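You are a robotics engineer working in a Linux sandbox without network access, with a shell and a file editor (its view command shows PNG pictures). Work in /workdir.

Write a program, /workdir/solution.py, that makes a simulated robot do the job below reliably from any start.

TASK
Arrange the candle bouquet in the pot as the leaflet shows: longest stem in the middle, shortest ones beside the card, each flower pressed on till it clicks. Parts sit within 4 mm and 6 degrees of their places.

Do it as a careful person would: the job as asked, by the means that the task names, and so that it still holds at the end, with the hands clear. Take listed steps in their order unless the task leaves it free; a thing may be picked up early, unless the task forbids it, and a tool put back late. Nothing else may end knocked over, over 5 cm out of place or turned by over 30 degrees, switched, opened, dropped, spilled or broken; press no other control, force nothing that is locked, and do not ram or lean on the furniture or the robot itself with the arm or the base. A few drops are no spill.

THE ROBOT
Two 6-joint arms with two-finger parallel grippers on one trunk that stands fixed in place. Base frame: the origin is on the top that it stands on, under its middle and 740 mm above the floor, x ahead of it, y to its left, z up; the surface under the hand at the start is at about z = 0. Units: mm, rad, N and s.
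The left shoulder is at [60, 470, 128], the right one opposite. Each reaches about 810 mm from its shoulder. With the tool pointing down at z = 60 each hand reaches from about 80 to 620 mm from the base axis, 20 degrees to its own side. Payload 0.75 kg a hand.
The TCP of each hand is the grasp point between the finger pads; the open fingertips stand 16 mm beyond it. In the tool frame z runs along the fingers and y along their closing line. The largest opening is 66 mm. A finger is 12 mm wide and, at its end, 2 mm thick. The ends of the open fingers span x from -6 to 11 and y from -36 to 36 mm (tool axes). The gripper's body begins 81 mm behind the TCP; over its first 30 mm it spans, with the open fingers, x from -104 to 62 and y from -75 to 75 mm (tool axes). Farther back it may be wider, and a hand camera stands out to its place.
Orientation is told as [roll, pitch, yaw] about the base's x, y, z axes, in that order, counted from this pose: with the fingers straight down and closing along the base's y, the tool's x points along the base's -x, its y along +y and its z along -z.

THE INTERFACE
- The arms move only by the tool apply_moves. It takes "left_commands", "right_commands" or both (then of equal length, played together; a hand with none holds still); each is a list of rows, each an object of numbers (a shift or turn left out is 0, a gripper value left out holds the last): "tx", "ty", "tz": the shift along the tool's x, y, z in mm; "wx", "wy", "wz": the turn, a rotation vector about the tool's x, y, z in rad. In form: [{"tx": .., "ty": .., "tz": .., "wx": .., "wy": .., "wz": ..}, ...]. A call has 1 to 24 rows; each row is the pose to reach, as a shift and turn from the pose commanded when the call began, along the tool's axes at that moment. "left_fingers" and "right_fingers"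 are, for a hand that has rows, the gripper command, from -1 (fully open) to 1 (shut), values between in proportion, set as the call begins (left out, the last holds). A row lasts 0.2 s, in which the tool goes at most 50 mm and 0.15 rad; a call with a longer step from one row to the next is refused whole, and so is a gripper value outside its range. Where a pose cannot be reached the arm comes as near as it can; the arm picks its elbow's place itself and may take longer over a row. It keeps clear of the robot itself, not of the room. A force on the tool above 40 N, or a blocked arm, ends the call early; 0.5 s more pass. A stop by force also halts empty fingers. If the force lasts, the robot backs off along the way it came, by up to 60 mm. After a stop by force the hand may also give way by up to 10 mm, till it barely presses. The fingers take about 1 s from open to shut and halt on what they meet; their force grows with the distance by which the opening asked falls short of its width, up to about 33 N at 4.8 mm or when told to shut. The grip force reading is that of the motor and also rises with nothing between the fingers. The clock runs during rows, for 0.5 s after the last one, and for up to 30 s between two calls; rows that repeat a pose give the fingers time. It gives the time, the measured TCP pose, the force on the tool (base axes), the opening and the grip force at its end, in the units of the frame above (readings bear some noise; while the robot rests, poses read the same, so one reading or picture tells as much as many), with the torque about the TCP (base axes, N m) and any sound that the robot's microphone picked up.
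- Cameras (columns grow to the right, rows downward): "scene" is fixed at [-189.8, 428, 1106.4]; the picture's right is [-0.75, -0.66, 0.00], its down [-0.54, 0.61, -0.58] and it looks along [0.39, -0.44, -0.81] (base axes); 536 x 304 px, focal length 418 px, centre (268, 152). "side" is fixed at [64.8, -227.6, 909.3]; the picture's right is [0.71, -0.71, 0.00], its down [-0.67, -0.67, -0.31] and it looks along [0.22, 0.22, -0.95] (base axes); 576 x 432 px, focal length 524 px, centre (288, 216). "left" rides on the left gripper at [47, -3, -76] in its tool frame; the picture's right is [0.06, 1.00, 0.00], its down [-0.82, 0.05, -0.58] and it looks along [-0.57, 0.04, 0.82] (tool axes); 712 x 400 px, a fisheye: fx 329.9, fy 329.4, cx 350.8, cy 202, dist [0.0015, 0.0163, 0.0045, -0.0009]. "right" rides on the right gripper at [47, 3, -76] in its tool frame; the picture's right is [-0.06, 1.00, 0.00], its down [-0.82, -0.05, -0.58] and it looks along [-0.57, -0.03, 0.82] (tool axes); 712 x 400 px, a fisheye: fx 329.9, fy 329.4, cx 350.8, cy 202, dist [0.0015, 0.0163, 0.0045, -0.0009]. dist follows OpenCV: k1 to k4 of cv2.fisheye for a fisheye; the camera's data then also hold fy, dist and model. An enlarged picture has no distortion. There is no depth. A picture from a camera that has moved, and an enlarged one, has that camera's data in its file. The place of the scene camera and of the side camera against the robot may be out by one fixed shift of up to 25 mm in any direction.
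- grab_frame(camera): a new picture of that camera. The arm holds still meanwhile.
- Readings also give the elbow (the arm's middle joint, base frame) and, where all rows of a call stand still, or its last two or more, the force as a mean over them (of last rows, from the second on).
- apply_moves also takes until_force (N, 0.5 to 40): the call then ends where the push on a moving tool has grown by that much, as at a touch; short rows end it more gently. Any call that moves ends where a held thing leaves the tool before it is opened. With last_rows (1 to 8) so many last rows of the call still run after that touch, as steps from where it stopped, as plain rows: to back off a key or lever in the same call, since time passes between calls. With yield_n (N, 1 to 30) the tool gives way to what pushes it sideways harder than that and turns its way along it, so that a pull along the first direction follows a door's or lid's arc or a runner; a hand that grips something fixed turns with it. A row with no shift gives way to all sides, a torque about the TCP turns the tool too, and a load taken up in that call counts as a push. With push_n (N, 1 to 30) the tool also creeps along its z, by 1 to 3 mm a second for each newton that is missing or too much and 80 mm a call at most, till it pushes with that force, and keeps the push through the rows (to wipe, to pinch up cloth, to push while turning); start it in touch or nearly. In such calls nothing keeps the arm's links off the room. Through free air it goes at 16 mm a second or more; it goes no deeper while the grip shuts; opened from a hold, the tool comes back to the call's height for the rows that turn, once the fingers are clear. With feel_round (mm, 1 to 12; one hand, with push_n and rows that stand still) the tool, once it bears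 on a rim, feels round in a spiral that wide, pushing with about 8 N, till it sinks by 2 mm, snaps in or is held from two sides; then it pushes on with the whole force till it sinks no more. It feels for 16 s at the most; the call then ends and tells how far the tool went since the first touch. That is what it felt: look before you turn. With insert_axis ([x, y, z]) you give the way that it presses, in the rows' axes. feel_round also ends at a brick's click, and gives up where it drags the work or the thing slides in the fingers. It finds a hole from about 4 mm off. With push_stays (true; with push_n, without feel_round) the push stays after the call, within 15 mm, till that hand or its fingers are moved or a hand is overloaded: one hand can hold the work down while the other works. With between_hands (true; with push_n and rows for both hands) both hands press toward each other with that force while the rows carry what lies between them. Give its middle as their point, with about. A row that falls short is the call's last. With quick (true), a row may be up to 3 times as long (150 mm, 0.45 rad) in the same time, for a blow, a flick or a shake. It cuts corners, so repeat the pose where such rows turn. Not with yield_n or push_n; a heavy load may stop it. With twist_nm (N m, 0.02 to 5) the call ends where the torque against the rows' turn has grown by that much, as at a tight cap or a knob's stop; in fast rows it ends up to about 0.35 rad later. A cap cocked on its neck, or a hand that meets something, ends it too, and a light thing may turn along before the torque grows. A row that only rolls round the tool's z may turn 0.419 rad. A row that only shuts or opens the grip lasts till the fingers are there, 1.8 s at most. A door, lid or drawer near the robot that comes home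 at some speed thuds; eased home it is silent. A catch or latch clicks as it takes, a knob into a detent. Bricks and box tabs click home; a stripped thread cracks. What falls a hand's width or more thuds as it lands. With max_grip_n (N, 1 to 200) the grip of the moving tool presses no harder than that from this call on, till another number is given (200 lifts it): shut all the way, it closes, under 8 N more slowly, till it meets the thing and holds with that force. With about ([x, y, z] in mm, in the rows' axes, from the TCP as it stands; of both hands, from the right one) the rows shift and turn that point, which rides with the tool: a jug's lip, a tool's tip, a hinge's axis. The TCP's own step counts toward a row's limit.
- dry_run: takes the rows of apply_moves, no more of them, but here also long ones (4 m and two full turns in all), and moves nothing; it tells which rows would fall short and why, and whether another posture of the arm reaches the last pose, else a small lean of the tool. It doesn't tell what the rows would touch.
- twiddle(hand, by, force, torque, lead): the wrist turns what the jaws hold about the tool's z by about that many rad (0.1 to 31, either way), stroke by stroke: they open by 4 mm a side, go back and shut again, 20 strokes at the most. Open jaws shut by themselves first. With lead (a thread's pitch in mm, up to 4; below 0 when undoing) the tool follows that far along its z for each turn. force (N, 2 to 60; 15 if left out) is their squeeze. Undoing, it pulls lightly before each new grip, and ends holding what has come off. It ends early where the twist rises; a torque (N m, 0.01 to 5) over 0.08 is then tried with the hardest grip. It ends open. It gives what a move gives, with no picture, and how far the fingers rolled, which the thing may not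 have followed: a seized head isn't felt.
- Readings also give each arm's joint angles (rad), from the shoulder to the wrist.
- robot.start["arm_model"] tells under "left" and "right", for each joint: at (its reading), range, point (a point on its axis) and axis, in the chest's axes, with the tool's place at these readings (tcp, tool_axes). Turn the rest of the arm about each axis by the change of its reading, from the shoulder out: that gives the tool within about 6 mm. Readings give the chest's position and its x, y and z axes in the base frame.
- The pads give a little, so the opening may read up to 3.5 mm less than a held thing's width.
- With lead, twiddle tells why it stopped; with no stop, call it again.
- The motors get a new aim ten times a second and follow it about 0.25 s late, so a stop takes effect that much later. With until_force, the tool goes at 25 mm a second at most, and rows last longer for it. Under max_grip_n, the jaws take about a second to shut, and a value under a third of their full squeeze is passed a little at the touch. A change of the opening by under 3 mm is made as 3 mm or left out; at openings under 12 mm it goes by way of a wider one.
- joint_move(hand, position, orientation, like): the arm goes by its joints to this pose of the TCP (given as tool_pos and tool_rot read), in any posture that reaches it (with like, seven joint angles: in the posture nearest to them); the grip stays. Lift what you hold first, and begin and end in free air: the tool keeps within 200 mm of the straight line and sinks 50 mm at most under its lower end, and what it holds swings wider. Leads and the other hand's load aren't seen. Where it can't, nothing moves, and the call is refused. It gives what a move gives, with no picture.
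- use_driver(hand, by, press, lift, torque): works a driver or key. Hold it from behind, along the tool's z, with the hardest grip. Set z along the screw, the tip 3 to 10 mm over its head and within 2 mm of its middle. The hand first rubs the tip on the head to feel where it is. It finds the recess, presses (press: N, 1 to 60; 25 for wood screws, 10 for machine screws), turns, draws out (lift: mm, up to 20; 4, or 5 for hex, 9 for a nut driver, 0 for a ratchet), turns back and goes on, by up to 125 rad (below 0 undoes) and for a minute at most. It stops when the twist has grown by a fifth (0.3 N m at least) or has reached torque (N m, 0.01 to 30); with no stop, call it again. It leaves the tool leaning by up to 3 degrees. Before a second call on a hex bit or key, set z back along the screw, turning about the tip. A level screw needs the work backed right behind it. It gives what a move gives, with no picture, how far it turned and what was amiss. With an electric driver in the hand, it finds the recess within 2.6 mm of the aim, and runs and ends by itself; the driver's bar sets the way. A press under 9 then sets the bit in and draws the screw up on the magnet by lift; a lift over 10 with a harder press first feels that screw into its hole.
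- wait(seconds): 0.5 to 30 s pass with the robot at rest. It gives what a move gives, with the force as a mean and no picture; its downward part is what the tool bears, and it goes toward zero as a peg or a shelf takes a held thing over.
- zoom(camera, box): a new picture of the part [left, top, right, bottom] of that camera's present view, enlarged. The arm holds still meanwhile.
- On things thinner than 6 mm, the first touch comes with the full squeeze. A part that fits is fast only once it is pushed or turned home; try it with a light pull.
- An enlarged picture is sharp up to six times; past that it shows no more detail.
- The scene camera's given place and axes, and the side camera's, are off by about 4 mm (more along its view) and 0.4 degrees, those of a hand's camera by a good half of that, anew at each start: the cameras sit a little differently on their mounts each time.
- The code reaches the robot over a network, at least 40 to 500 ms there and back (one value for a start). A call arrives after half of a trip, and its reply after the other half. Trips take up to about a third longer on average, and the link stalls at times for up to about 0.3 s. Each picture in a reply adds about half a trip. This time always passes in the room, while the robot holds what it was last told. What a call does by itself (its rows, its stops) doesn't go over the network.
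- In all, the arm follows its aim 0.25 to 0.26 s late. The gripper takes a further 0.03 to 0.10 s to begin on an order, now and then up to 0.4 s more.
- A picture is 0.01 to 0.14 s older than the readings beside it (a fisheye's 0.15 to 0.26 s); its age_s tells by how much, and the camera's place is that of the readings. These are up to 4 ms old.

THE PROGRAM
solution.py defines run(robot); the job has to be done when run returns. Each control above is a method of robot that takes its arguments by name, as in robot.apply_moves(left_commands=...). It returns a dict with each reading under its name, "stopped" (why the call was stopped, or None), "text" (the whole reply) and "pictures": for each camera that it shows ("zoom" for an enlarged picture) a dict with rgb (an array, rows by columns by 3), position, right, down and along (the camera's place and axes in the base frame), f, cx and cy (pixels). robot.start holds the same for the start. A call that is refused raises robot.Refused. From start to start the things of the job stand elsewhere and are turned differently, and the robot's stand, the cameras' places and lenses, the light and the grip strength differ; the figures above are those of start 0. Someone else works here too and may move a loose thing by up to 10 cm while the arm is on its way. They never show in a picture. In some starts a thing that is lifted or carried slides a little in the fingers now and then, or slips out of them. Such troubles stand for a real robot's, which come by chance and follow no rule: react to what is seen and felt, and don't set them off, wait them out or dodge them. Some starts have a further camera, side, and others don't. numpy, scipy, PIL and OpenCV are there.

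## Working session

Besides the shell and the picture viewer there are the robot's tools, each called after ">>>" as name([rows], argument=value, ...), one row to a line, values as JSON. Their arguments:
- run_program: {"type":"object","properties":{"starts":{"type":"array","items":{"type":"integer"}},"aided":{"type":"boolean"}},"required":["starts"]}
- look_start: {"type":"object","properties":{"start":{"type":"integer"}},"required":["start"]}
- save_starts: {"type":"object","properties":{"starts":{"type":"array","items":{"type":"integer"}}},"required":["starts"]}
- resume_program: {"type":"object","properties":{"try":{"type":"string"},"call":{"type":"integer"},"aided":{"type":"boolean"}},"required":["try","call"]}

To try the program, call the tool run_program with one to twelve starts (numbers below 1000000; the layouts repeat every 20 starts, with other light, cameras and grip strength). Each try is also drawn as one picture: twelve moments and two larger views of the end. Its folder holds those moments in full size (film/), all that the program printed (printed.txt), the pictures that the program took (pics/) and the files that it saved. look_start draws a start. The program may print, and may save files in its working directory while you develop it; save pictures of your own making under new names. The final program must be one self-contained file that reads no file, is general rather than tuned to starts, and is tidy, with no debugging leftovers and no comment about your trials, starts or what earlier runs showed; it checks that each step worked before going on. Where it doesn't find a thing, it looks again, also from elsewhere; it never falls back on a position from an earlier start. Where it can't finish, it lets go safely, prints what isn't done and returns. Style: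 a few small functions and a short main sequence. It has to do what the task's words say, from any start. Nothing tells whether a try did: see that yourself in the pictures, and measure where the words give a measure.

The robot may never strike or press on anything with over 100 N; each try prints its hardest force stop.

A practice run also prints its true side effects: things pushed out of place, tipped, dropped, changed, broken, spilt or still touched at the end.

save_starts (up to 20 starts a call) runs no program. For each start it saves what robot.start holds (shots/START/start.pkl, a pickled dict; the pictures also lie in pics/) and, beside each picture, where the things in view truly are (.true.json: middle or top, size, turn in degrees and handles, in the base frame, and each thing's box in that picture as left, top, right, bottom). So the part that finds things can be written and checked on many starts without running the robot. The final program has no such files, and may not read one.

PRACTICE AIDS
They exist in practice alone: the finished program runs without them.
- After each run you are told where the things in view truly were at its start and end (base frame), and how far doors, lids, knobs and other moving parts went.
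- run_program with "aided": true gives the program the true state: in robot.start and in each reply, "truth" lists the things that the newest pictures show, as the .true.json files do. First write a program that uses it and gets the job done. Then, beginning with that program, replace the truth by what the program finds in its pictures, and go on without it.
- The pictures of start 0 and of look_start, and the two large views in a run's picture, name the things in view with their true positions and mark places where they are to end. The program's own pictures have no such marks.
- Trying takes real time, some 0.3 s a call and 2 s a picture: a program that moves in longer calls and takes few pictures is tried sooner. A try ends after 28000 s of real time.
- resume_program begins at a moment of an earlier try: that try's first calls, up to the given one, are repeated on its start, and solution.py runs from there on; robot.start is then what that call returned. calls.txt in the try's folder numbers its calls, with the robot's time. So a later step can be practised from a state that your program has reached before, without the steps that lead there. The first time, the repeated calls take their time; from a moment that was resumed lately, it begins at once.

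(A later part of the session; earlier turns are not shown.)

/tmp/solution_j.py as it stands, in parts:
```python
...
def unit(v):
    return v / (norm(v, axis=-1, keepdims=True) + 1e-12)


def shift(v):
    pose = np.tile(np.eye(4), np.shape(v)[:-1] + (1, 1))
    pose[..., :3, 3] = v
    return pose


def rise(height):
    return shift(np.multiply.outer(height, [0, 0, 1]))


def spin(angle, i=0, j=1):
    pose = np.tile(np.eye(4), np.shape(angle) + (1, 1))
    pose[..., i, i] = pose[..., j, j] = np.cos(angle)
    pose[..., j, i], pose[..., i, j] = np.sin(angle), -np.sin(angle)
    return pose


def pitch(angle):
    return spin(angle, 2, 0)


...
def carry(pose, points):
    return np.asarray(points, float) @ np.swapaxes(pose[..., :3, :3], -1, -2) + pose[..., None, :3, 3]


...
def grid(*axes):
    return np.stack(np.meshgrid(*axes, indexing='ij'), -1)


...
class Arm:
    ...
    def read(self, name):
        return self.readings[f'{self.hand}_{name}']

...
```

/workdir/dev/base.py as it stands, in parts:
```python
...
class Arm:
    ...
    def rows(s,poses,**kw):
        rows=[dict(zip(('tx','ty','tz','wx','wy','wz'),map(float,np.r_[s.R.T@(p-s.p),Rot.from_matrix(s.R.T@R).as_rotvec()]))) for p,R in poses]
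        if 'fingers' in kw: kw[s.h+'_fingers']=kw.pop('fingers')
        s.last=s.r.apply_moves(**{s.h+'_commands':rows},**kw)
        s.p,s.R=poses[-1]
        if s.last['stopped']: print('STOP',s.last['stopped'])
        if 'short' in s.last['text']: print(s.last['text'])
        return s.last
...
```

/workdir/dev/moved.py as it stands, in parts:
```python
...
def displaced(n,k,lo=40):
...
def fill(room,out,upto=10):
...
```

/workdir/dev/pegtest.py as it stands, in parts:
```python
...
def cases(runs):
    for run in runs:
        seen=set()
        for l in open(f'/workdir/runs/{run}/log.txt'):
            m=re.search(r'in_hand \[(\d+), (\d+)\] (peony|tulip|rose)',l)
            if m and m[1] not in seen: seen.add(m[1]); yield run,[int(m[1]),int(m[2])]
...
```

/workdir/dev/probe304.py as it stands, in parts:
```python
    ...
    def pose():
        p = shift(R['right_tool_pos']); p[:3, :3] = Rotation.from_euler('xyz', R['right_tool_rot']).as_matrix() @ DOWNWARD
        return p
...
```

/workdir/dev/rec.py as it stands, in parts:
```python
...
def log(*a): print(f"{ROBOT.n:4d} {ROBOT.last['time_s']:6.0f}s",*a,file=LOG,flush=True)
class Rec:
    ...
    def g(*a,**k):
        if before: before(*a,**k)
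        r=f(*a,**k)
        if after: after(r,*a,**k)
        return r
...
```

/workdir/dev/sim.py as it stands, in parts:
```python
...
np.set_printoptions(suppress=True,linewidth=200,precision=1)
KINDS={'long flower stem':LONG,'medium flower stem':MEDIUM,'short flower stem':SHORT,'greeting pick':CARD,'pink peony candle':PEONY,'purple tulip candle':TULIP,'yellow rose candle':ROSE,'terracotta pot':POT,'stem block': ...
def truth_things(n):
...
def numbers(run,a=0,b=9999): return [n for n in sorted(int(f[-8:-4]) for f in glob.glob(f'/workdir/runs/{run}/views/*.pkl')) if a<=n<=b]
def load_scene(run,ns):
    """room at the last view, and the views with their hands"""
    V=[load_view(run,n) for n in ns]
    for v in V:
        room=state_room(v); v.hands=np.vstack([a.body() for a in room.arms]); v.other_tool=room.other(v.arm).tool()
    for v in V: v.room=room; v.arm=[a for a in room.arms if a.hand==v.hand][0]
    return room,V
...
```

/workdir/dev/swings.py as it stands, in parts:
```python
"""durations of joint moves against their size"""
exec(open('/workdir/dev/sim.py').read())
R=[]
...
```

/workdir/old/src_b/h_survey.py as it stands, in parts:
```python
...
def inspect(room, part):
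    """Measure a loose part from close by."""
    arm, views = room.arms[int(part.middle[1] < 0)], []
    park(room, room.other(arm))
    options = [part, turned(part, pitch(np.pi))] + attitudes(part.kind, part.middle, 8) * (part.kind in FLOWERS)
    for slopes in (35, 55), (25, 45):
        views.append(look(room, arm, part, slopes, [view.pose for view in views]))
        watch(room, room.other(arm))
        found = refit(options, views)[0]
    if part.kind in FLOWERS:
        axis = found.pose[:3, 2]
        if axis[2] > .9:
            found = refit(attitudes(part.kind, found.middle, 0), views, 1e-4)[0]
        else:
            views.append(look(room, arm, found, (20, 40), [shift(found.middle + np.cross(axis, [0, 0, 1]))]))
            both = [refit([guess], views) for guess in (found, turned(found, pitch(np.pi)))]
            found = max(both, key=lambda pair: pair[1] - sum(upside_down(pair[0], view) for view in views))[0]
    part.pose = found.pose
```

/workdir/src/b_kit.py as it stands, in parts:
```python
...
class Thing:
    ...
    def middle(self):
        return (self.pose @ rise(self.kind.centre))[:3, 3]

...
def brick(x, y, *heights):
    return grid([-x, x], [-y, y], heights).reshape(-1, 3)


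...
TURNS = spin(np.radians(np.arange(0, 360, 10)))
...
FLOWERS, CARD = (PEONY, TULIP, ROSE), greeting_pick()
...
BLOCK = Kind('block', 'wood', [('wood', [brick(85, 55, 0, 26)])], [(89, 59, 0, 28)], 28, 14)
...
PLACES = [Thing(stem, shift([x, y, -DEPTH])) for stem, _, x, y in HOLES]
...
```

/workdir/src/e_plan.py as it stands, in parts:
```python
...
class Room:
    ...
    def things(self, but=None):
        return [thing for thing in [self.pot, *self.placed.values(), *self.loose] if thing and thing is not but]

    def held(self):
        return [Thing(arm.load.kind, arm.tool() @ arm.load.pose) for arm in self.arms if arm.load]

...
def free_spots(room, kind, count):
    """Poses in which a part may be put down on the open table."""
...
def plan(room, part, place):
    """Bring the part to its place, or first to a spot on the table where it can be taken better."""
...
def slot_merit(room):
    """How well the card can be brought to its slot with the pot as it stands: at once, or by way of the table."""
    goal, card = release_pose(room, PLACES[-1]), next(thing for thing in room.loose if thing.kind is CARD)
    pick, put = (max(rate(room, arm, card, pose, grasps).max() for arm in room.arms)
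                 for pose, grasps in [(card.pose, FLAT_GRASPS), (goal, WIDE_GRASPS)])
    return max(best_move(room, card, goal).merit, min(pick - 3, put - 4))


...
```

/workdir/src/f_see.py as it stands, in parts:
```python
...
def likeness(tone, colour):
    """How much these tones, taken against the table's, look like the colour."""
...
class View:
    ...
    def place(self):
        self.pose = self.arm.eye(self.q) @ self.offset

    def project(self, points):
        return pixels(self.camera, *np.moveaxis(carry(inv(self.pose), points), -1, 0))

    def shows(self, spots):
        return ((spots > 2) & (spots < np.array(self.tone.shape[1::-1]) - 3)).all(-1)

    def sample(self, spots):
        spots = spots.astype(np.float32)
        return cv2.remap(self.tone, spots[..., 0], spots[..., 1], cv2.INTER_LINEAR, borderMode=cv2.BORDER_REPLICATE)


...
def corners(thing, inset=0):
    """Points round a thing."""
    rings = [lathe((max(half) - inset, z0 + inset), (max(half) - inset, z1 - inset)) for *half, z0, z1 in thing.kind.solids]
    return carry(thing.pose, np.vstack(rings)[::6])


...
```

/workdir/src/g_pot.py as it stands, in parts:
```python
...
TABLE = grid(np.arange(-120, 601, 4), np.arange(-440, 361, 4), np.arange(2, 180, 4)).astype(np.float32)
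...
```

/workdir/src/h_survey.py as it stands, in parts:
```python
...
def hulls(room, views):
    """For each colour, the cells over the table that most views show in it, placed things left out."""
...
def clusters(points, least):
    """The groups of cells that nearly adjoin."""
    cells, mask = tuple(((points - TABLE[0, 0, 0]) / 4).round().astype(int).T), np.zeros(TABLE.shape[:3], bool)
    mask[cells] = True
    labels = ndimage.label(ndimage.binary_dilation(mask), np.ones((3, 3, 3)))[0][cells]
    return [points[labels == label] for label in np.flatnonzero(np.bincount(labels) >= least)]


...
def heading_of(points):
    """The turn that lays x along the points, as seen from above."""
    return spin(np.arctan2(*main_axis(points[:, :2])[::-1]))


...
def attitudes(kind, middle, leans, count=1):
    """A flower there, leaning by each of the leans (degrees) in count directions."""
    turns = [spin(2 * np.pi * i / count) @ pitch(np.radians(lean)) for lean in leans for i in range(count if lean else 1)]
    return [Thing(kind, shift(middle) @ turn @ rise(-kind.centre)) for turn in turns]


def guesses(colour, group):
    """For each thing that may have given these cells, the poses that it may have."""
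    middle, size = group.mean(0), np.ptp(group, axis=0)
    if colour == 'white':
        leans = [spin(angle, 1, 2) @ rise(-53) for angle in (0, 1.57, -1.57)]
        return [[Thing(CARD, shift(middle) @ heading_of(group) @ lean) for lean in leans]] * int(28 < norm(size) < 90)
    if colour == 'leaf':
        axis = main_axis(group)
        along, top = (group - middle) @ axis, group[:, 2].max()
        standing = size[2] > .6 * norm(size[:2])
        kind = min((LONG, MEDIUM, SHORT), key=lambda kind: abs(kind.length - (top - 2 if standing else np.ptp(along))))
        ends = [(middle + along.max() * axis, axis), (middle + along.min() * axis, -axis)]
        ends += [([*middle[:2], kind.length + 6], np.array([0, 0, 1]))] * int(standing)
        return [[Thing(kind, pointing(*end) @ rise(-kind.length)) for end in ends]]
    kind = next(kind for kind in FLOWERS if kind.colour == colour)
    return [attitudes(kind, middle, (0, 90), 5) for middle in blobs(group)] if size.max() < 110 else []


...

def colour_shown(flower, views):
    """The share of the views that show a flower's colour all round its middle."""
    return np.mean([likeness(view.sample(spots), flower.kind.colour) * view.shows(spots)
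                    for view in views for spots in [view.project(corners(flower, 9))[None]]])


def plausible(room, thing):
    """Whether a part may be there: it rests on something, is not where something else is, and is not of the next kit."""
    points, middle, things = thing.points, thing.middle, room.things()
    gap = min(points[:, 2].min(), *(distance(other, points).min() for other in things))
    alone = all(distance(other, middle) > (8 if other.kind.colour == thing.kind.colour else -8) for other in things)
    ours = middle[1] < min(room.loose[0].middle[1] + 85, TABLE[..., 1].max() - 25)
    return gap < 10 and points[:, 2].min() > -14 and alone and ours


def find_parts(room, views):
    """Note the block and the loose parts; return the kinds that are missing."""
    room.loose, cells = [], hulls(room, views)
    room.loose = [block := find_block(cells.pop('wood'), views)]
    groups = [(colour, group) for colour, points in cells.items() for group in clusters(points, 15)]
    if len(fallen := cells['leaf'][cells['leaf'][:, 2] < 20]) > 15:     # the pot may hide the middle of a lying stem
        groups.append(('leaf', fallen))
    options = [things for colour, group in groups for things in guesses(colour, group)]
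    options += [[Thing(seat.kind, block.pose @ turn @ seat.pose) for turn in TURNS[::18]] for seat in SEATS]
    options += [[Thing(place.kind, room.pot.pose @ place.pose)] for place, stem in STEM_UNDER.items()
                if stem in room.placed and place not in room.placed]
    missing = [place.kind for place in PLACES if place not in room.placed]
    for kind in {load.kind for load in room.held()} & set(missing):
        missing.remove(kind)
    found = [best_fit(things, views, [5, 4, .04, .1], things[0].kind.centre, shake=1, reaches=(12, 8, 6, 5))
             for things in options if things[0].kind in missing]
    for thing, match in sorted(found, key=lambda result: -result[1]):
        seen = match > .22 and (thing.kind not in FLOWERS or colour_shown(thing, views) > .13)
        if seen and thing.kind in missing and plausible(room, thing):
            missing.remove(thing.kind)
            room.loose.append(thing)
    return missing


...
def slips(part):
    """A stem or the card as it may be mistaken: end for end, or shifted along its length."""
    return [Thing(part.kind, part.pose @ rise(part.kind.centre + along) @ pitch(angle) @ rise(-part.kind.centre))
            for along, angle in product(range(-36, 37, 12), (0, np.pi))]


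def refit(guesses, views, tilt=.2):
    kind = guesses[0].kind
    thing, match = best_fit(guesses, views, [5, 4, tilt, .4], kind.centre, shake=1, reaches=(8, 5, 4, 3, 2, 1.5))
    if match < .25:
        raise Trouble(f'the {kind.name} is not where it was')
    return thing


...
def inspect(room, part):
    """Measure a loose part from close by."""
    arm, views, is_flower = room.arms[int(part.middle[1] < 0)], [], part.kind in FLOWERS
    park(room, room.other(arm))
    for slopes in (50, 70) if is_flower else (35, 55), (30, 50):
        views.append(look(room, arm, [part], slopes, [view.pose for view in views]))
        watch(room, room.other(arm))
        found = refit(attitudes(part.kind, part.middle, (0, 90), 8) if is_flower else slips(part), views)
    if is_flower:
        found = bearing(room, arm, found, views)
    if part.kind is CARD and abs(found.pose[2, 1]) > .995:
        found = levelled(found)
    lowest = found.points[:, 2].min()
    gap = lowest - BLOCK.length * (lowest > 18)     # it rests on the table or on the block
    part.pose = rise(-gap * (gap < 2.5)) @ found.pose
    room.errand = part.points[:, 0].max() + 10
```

```bash
cd /workdir
python3 - <<'E'
def sub(p,a,b):
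    s=open(p).read(); assert s.count(a)==1,(p,a,s.count(a)); open(p,'w').write(s.replace(a,b))
sub('src/h_survey.py','''        leans = [spin(angle, 1, 2) @ rise(-53) for angle in (0, 1.57, -1.57)]
''','''        leans = [spin(angle, 1, 2) @ rise(-53) for angle in np.radians([0, 65, -65, 90, -90, 112, -112])]
''')
E
cat > dev/cardstats.py <<'E'
exec(open('/workdir/dev/sim.py').read())
import re
_bf=best_fit; rows=[]
def stats(card,V):
    face=carry(card.pose,grid(np.linspace(-16,16,9),[0],np.linspace(44,59,5)).reshape(-1,3)); stick=carry(card.pose,[[0,0,z] for z in (26,30,34)]); out=[]
    for v in V:
        s=v.project(face); n=abs(unit(v.pose[:3,3]-card.middle)@card.pose[:3,1])
        if v.shows(s).all(): t=v.sample(s[None])[0]; out.append([likeness(t,'white').mean(),likeness(t,'print').mean(),t[:,0].mean(),t[:,2].mean(),t[:,2].std(),likeness(t,'table').mean(),n])
    return np.array(out)
for run in sys.argv[2:]:
    run=run.replace('runs/',''); L=open(f'runs/{run}/log.txt').read().split('\n'); N=numbers(run); count=0
    for i,l in enumerate(L):
        m=re.match(r' *(\d+) +\d+s pot pot.*(\[[\d, ]+\])$',l)
        if not m: continue
        nxt=[x for x in L[i+1:] if ' parts ' in x or 'TROUBLE' in x][0]
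        ns=eval(m[2]); after=[n for n in N if n>int(nxt.split()[0])]
        if 'TROUBLE' in nxt or not after or count>6: continue
        room,V=load_scene(run,ns); room2,_=load_scene(run,after[:1]); room.pot,room.placed=room2.pot,room2.placed
        if PLACES[-1] in room.placed or room.held() or 0<len(room.placed)<10: continue
        if not room.placed:
            for a,b in zip(room.arms,room2.arms): a.calibration=b.calibration
            for v in V: v.place()
        T=[t for v in V for t in v.truth or [] if t['name']=='greeting pick']; count+=1; C=[]
        def best_fit(things,*a,**k):
            if things[0].kind not in(CARD,BLOCK): return things[0],0
            r=_bf(things,*a,**k)
            if r[0].kind is CARD: C.append(r)
            return r
        find_parts(room,V); room.loose=room.loose[:1]
        for c,match in C:
            off=norm((c.pose@rise(32))[:3,3]-T[0]['centre']) if T else 999
            if match>.15 or off<25: rows.append(dict(run=run,n=ns[0],match=match,off=off,pose=c.pose,tilt=T[0]['tilt'] if T else -1,ok=plausible(room,c),s=stats(c,V)))
        rows.append(dict(run=run,n=ns[0],truth=T[0] if T else None))
        pickle.dump(rows,open(sys.argv[1],'wb'))
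E
timeout 560 python3 dev/cardstats.py /tmp/c0.pkl runs/045_start201 runs/045_start206 runs/045_start209 runs/045_start216 runs/044_start218 runs/044_start258 runs/033_start2[045]* runs/033_start217 & timeout 560 python3 dev/cardstats.py /tmp/c1.pkl runs/045_start212 runs/045_start234 runs/027_start81 runs/027_start9[46] runs/035_start21* ; wait
cat > /tmp/show.py <<'E'
import pickle,numpy as np
R=pickle.load(open('/tmp/c0.pkl','rb'))+pickle.load(open('/tmp/c1.pkl','rb'))
S={}
for r in R: S.setdefault((r['run'],r['n']),[]).append(r)
def f(r):
    s=r['s']; return '%.2f/%.2f'%(r['match'],np.mean(s[:,0]>1.45) if len(s) else 0)
last=None
for k,L in S.items():
    t=L[-1]['truth']; good=sorted([r for r in L[:-1] if r['off']<14],key=lambda r:-r['match'])[:1]; bad=sorted([r for r in L[:-1] if r['off']>=14 and r['ok']],key=lambda r:-r['match'])[:1]
    if k[0]!=last: print('\n'+k[0][9:],end=': '); last=k[0]
    print('t%d'%(t['tilt'] if t else -1),*[f(r)+'x'*(not r['ok']) for r in good] or ['--'],*['F'+f(r) for r in bad if r['match']>.22],end=' | ')
E
python3 /tmp/show.py
```

```text
201: t0 0.54/0.75 F0.31/0.40 | t90 0.57/0.78 F0.43/0.12 | t90 0.58/0.82 F0.51/0.18 | t90 0.49/0.64 F0.47/0.25 | t90 0.49/0.70 F0.51/0.00 | t90 0.50/0.64 F0.47/0.33 | t90 0.30/0.89 | 
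206: t0 0.59/0.82 F0.25/0.70 | t90 0.64/0.90x F0.27/0.18 | t90 0.63/0.78x F0.25/0.30 | t90 0.52/0.70x F0.32/0.17 | t90 0.55/0.75x | t90 0.55/0.73x | t90 0.58/0.78x F0.24/0.33 | 
209: t0 0.62/0.78 F0.27/0.82 | t90 0.68/0.62 F0.31/0.11 | t90 0.65/0.62 F0.33/0.27 | 
216: t0 0.58/0.89 F0.29/1.00 | 
218: t0 0.62/0.67 | t0 0.58/0.73 | t90 0.57/0.91 | 
258: t0 0.59/0.82 F0.26/0.83 | 
208: t0 0.67/0.70 | 
241: t0 0.50/0.71 F0.27/0.14 | 
253: t0 0.59/0.67 F0.26/0.60 | t0 0.57/0.73 | 
217: t0 0.58/0.67 F0.24/0.67 | 
212: t0 0.60/0.67 F0.27/0.92 | t68 -- F0.57/0.08 | t68 -- F0.77/0.00 | t68 -- F0.55/0.10 | t68 -- F0.61/0.25 | t68 -- F0.64/0.00 | t68 -- F0.37/0.00 | 
234: t0 0.55/0.89 | t67 0.42/0.10x F0.45/0.18 | t67 0.56/0.11x F0.38/0.18 | t67 -- F0.64/0.00 | t67 -- F0.42/0.09 | t67 0.53/0.11x F0.59/0.09 | t67 0.29/0.20x F0.79/0.09 | 
81: t0 0.47/0.75 F0.29/0.40 | t90 0.82/0.27 | t90 -- F0.33/0.50 | t90 -- F0.58/0.30 | t90 0.75/0.45 F0.48/0.18 | t90 -- F0.29/0.17 | t90 -- F0.69/0.09 | 
94: t0 0.51/0.78 | t90 0.45/0.73 F0.60/0.27 | t90 0.64/0.91 | t90 0.47/0.83 F0.37/0.25 | t90 0.38/0.82 | t90 0.46/0.91 F0.23/0.00 | t90 0.50/0.75 F0.31/0.09 | 
96: t0 0.56/0.89 | t90 0.52/0.92 F0.40/0.42 | t90 0.52/1.00 F0.74/0.22 | 
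```

```bash
cd /workdir; cat > /tmp/t12.py <<'E'
exec(open('/workdir/dev/sim.py').read())
import re
run='045_start234'; L=open(f'runs/{run}/log.txt').read(); S=[eval(x) for x in re.findall(r'pot pot.*(\[[\d, ]+\])\n',L)]
ims=[]
for ns in S[1:4]:
    room,V=load_scene(run,ns); H=hulls(room,V)
    print([(g.mean(0).round().tolist(),np.ptp(g,axis=0).tolist(),len(g)) for g in clusters(H['white'],15)])
c=[177,186,16]
for v in V:
    p=v.project(np.array([c],float))[0]; im=cv2.copyMakeBorder(v.rgb[...,::-1],80,80,80,80,0)
    if v.shows(p): u,w=(p+80).round().astype(int); ims.append(cv2.resize(im[w-60:w+60,u-60:u+60],(200,200)))
cv2.imwrite('/tmp/m.png',np.hstack(ims[:6]))
E
python3 /tmp/t12.py
```

```text
[([178.0, 195.0, 39.0], [12.0, 16.0, 24.0], 33), ([203.0, 179.0, 15.0], [20.0, 24.0, 28.0], 36), ([207.0, 339.0, 145.0], [8.0, 60.0, 40.0], 75), ([282.0, 98.0, 27.0], [8.0, 24.0, 20.0], 18), ([293.0, 166.0, 27.0], [8.0, 24.0, 24.0], 15), ([330.0, 351.0, 163.0], [12.0, 20.0, 36.0], 38), ([364.0, 211.0, 121.0], [16.0, 32.0, 36.0], 53), ([402.0, 305.0, 36.0], [76.0, 124.0, 104.0], 6151), ([484.0, 338.0, 133.0], [168.0, 84.0, 148.0], 5983), ([467.0, 244.0, 175.0], [20.0, 12.0, 8.0], 17), ([567.0, 0.0, 139.0], [124.0, 440.0, 176.0], 9575), ([504.0, 177.0, 12.0], [8.0, 8.0, 20.0], 24), ([545.0, -116.0, 49.0], [96.0, 120.0, 124.0], 2311), ([527.0, -237.0, 10.0], [24.0, 20.0, 24.0], 61), ([594.0, -48.0, 52.0], [16.0, 32.0, 28.0], 57)]
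[([-18.0, -319.0, 159.0], [40.0, 20.0, 32.0], 52), ([176.0, 195.0, 38.0], [16.0, 16.0, 28.0], 39), ([206.0, 180.0, 15.0], [20.0, 12.0, 36.0], 52), ([281.0, 94.0, 26.0], [8.0, 16.0, 24.0], 38), ([332.0, 86.0, 18.0], [12.0, 20.0, 32.0], 24), ([404.0, 301.0, 27.0], [64.0, 128.0, 76.0], 4979), ([395.0, 355.0, 174.0], [28.0, 16.0, 12.0], 23), ([424.0, 309.0, 161.0], [36.0, 64.0, 72.0], 219), ([565.0, 29.0, 131.0], [160.0, 480.0, 176.0], 17268), ([510.0, 346.0, 144.0], [104.0, 64.0, 124.0], 1728), ([545.0, -116.0, 56.0], [124.0, 128.0, 140.0], 4487), ([500.0, 174.0, 13.0], [16.0, 20.0, 28.0], 77), ([526.0, -235.0, 14.0], [28.0, 20.0, 28.0], 77)]
[([-103.0, -237.0, 158.0], [16.0, 20.0, 12.0], 15), ([-84.0, -226.0, 176.0], [12.0, 40.0, 8.0], 24), ([177.0, 195.0, 41.0], [12.0, 16.0, 12.0], 20), ([204.0, 178.0, 17.0], [16.0, 20.0, 28.0], 24), ([276.0, 346.0, 164.0], [20.0, 24.0, 20.0], 16), ([280.0, 97.0, 26.0], [8.0, 20.0, 36.0], 31), ([293.0, 170.0, 29.0], [4.0, 24.0, 12.0], 17), ([326.0, 82.0, 27.0], [12.0, 4.0, 8.0], 15), ([357.0, 307.0, 166.0], [28.0, 56.0, 28.0], 109), ([405.0, 304.0, 23.0], [76.0, 120.0, 96.0], 3964), ([478.0, 335.0, 139.0], [176.0, 84.0, 116.0], 3476), ([439.0, -14.0, 162.0], [44.0, 40.0, 44.0], 56), ([570.0, 11.0, 132.0], [136.0, 496.0, 176.0], 11040), ([541.0, -118.0, 55.0], [120.0, 128.0, 128.0], 3969), ([523.0, -236.0, 12.0], [16.0, 8.0, 24.0], 28), ([595.0, 146.0, 31.0], [12.0, 20.0, 24.0], 22)]
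```

View /tmp/m.png

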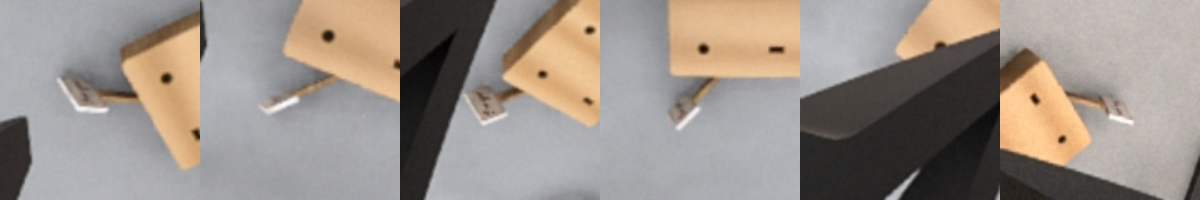

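```bash
cd /workdir; python3 - <<'E'
def sub(p,a,b):
    s=open(p).read(); assert s.count(a)==1,(p,a,s.count(a)); open(p,'w').write(s.replace(a,b))
p='src/h_survey.py'
sub(p,'''        leans = [spin(angle, 1, 2) @ rise(-53) for angle in np.radians([0, 65, -65, 90, -90, 112, -112])]
        return [[Thing(CARD, shift(middle) @ heading_of(group) @ lean) for lean in leans]] * int(28 < norm(size) < 90)
''','''        return card_guesses(middle, heading_of(group)) if 22 < norm(size) < 90 else []
''')
sub(p,'''def guesses(colour, group):
''','''def card_guesses(middle, heading):
    """The card there, standing, leaning or lying; and, if it is low enough, resting on its edge."""
    options = [[Thing(CARD, shift(middle) @ heading @ spin(lean, 1, 2) @ rise(-53))] for lean in np.radians([0, 90, -90, 65, -65])]
    edge = shift([*middle[:2], 24]) @ TURNS[::3] @ pitch(np.radians(68)) @ rise(-53)
    return options + [[Thing(CARD, pose)] for pose in edge if 14 < middle[2] < 48]


def guesses(colour, group):
''')
s=open(p).read(); a=s.index('def colour_shown'); b=s.index('def plausible')
s=s[:a]+'''def colour_shown(part, views):
    """The share of the views that show a part's colour all round its middle. A stem is too slim to tell."""
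    if part.kind.colour == 'green':
        return 1
    points, least = (carry(part.pose, brick(12, 0, 45, 52, 58)), 1.45) if part.kind is CARD else (corners(part, 9), .45)
    return np.mean([np.mean(likeness(view.sample(spots), part.kind.colour) * view.shows(spots)) > least
                    for view in views for spots in [view.project(points)[None]]])


'''+s[b:]
open(p,'w').write(s)
sub(p,'''    ours = middle[1] < min(room.loose[0].middle[1] + 85, TABLE[..., 1].max() - 25)
''','''    ours = middle[1] < min(room.left if room.calibrated else room.loose[0].middle[1] + 85, TABLE[..., 1].max() - 25)
''')
s=open(p).read(); a=s.index('    found = [best_fit(things, views, [5, 4, .04, .1]'); b=s.index('            missing.remove(thing.kind)\n            room.loose.append')
s=s[:a]+'''    found = [best_fit(things, views, [5, 4, .04, .1], things[0].kind.centre, shake=1, reaches=(12, 8, 6, 5))
             for things in options if things[0].kind in missing]
    found = [(thing, match * colour_shown(thing, views)) for thing, match in found if match > .22]
    for thing, merit in sorted(found, key=lambda result: -result[1]):
        if merit > (.16 if thing.kind is CARD else .07) and thing.kind in missing and plausible(room, thing):
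'''+s[b:]
open(p,'w').write(s)
sub(p,'abs(found.pose[2, 1]) > .995','abs(found.pose[2, 1]) > .95')
E
cat > dev/partstats.py <<'E'
"""replay recorded surveys: merit of the real card / best false one, weakest real flower, what is missing or false"""
exec(open('/workdir/dev/sim.py').read())
import re
_bf=best_fit
for run in sys.argv[2:]:
    run=run.replace('runs/',''); L=open(f'runs/{run}/log.txt').read().split('\n'); N=numbers(run); out=[]
    for i,l in enumerate(L):
        m=re.match(r' *(\d+) +\d+s pot pot.*(\[[\d, ]+\])$',l)
        if not m: continue
        nxt=[x for x in L[i+1:] if ' parts ' in x or 'TROUBLE' in x][0]
        ns=eval(m[2]); after=[n for n in N if n>int(nxt.split()[0])]
        if 'TROUBLE' in nxt or not after or len(out)>=int(sys.argv[1]): continue
        room,V=load_scene(run,ns); room2,_=load_scene(run,after[:1]); room.pot,room.placed,room.left=room2.pot,room2.placed,room2.left; room.calibrated=bool(room.placed)
        if len(room.placed)==11: continue
        if not room.placed:
            room.left=360
            for a,b in zip(room.arms,room2.arms): a.calibration=b.calibration
            for v in V: v.place()
        T=[t for v in V for t in v.truth or [] if t['name'] in KINDS]; C=[]
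        def best_fit(*a,**k): C.append(_bf(*a,**k)); return C[-1]
        def off(t): return min([norm(np.array(o['centre'])-(t.pose@rise(t.kind.length/2))[:3,3]) for o in T if KINDS[o['name']] is t.kind]+[999])
        t0=time.process_time(); miss=find_parts(room,V); dt=time.process_time()-t0; loose=room.loose[1:]; room.loose=room.loose[:1]
        M=[(t,m*colour_shown(t,V)) for t,m in C if m>.22 and t.kind is not BLOCK]
        real=[m for t,m in M if t.kind is CARD and t in loose and off(t)<16]; false=[m for t,m in M if t.kind is CARD and off(t)>35 and plausible(room,t)]; fl=[m for t,m in M if t.kind in FLOWERS and t in loose and off(t)<20]
        out.append('c%.0f/%.0f'%(100*max(real+[0]),100*max(false+[0]))+(' f%.0f'%(100*min(fl)) if fl else '')+''.join(' -'+k.name[:2] for k in miss)+''.join(' BAD'+t.kind.name[:2]+'%d'%off(t) for t in loose if off(t)>16))
    print(run[9:],' | '.join(out),'%.0fs'%dt,flush=True)
E
timeout 570 python3 dev/partstats.py 4 runs/045_start{234,206,212,201} runs/044_start304 > /tmp/a.txt 2>&1 & timeout 570 python3 dev/partstats.py 3 runs/033_start{253,241,217,208,227} runs/027_start{94,96} runs/044_start258 > /tmp/b.txt 2>&1; wait; cat /tmp/a.txt /tmp/b.txt | cut -c1-200
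```

```text
234 c37/23 f23 | c0/17 BADgr35 | c0/16 BADgr129 | c0/21 BADgr38 24s
206 c44/18 f32 | c47/10 f52 | c47/20 | c37/18 16s
212 c30/24 f40 | c32/15 f50 | c0/16 BADgr185 | c0/12 -gr 19s
201 c27/14 f41 | c33/13 | c44/21 | c29/22 18s
304 c38/23 f42 | c25/2 f23 | c28/2 f47 | c50/13 f17 23s
253 c35/19 f19 | c33/0 f23 | c40/6 f36 20s
241 c21/16 f41 27s
217 c29/12 f31 24s
208 c39/15 f55 22s
227 c39/23 f28 | c50/3 f43 | c43/5 21s
94 c30/22 f32 | c40/0 f33 | c28/10 f44 24s
96 c38/22 f44 | c23/17 f31 -sh | c36/22 f25 23s
258 c45/18 f39 22s
```

```bash
cd /workdir; python3 - <<'E'
def sub(p,a,b):
    s=open(p).read(); assert s.count(a)==1,(p,a,s.count(a)); open(p,'w').write(s.replace(a,b))
p='src/h_survey.py'
s=open(p).read(); a=s.index('def card_guesses'); b=s.index('def guesses')
s=s[:a]+'''def on_edge(middle):
    """The card there as it may rest on its edge after a fall; none if that is not the height for it."""
    poses = shift([*middle[:2], 24]) @ TURNS[::3] @ pitch(np.radians(68)) @ rise(-CARD.centre)
    return [Thing(CARD, pose) for pose in poses if 14 < middle[2] < 48]


'''+s[b:]
open(p,'w').write(s)
sub(p,'''        return card_guesses(middle, heading_of(group)) if 22 < norm(size) < 90 else []
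''','''        leans = spin(np.radians([0, 90, -90, 65, -65]), 1, 2) @ rise(-53)
        cards = [Thing(CARD, shift(middle) @ heading_of(group) @ lean) for lean in leans]
        return [cards + on_edge(middle)] * int(22 < norm(size) < 90)
''')
sub(p,'''    arm, views, is_flower = room.arms[int(part.middle[1] < 0)], [], part.kind in FLOWERS
''','''    arm, views, is_flower = room.arms[int(part.middle[1] < 0)], [], part.kind in FLOWERS
    options = attitudes(part.kind, part.middle, (0, 90), 8) if is_flower else slips(part)
    options += on_edge(part.middle) if part.kind is CARD else []
''')
sub(p,'''        found = refit(attitudes(part.kind, part.middle, (0, 90), 8) if is_flower else slips(part), views)
''','''        found = refit(options, views)
''')
E
timeout 570 python3 dev/partstats.py 7 runs/045_start{234,212} runs/033_start241 > /tmp/a.txt 2>&1 & (timeout 400 python3 dev/partstats.py 3 runs/045_start{206,201} runs/027_start{94,96} > /tmp/b.txt 2>&1; cat > /tmp/t13.py <<'E'
exec(open('/workdir/dev/moved.py').read().split("if __name__")[0])
R=np.random.default_rng(0); out=[]
for st in (0,1,3,6,9,12,14,16,18):
    room=displaced(st,0); fill(room,None); card=[t for t in room.loose if t.kind is CARD][0]
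    card.pose=R.choice(on_edge(free_spots(room,CARD,1)[0][:3,3]*[1,1,0]+[0,0,24])).pose
    m=plan(room,card,PLACES[-1]); out.append('%d: slot %.0f plan %.0f w%d%s'%(st,slot_merit(room),m.merit,m.grasp.width,'' if m.place else 'R'))
print(*out,sep=' | '); print('lowest',card.points[:,2].min())
E
timeout 160 python3 /tmp/t13.py >> /tmp/b.txt 2>&1) ; wait; cat /tmp/a.txt /tmp/b.txt | cut -c1-330
```

```text
234 c37/21 f23 | c0/8 -gr | c0/13 -gr | c0/14 -gr | c0/11 -gr | c0/13 -gr | c0/7 -gr 20s
212 c30/21 f40 | c32/2 f50 | c0/5 -gr | c0/0 -gr | c0/12 -gr | c0/10 -gr | c0/8 -gr 23s
241 c21/9 f41 24s
206 c44/14 f32 | c47/10 f52 | c47/2 16s
201 c27/13 f41 | c33/0 | c44/18 24s
94 c30/0 f32 | c40/0 f33 | c28/8 f44 25s
96 c38/0 f44 | c23/16 f31 -sh | c36/0 f25 25s
```

```bash
cd /workdir; cat > /tmp/t14.py <<'E'
exec(open('/workdir/dev/sim.py').read())
import re
run='045_start234'; L=open(f'runs/{run}/log.txt').read(); S=[eval(x) for x in re.findall(r'pot pot.*(\[[\d, ]+\])\n',L)]
for ns in S[1:5]:
    room,V=load_scene(run,ns); room.loose=[]; out=[]
    for g in on_edge(np.array([178,196,30])):
        t,m=best_fit([g],V,[5,4,.04,.1],52,shake=1,reaches=(12,8,6,5)); out.append((m,colour_shown(t,V),*(t.pose@rise(32))[:3,3],np.degrees(np.arctan2(t.pose[1,2],t.pose[0,2]))))
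    print(*['m%.2f c%.2f (%.0f %.0f %.0f) y%.0f'%o for o in sorted(out)[::-1][:2]],sep=' | ')
E
python3 /tmp/t14.py & sed -i 's/(0,1,3,6,9,12,14,16,18)/(0,3,6,12,14,16)/' /tmp/t13.py; timeout 500 python3 /tmp/t13.py; wait
```

```text
m0.49 c0.08 (184 186 15) y126 | m0.48 c0.00 (184 186 15) y122
m0.59 c0.08 (184 186 14) y126 | m0.58 c0.08 (184 186 14) y125
m0.48 c0.25 (183 185 14) y124 | m0.48 c0.25 (183 186 15) y126
m0.53 c0.00 (183 186 15) y126 | m0.53 c0.00 (183 185 15) y126
0: slot 4 plan 1 w25R | 3: slot 4 plan 1 w25R | 6: slot -6 plan -9 w25R | 12: slot 4 plan -1 w25R | 14: slot 4 plan 0 w25R | 16: slot 4 plan 2 w25R
lowest -0.34074666030939227
```

```bash
cd /workdir && ls && wc -l src/*.py && cat mk.sh
```

```text
dev
lg
mk.sh
old
pics
runs
shots
solution.py
src
start0
   93 src/a_geometry.py
  133 src/b_kit.py
  123 src/c_arm.py
   97 src/d_move.py
  247 src/e_plan.py
  250 src/f_see.py
   91 src/g_pot.py
  252 src/h_survey.py
  325 src/i_work.py
 1611 total
#!/bin/bash
cd /workdir; cat src/*.py $@ > solution.py
```

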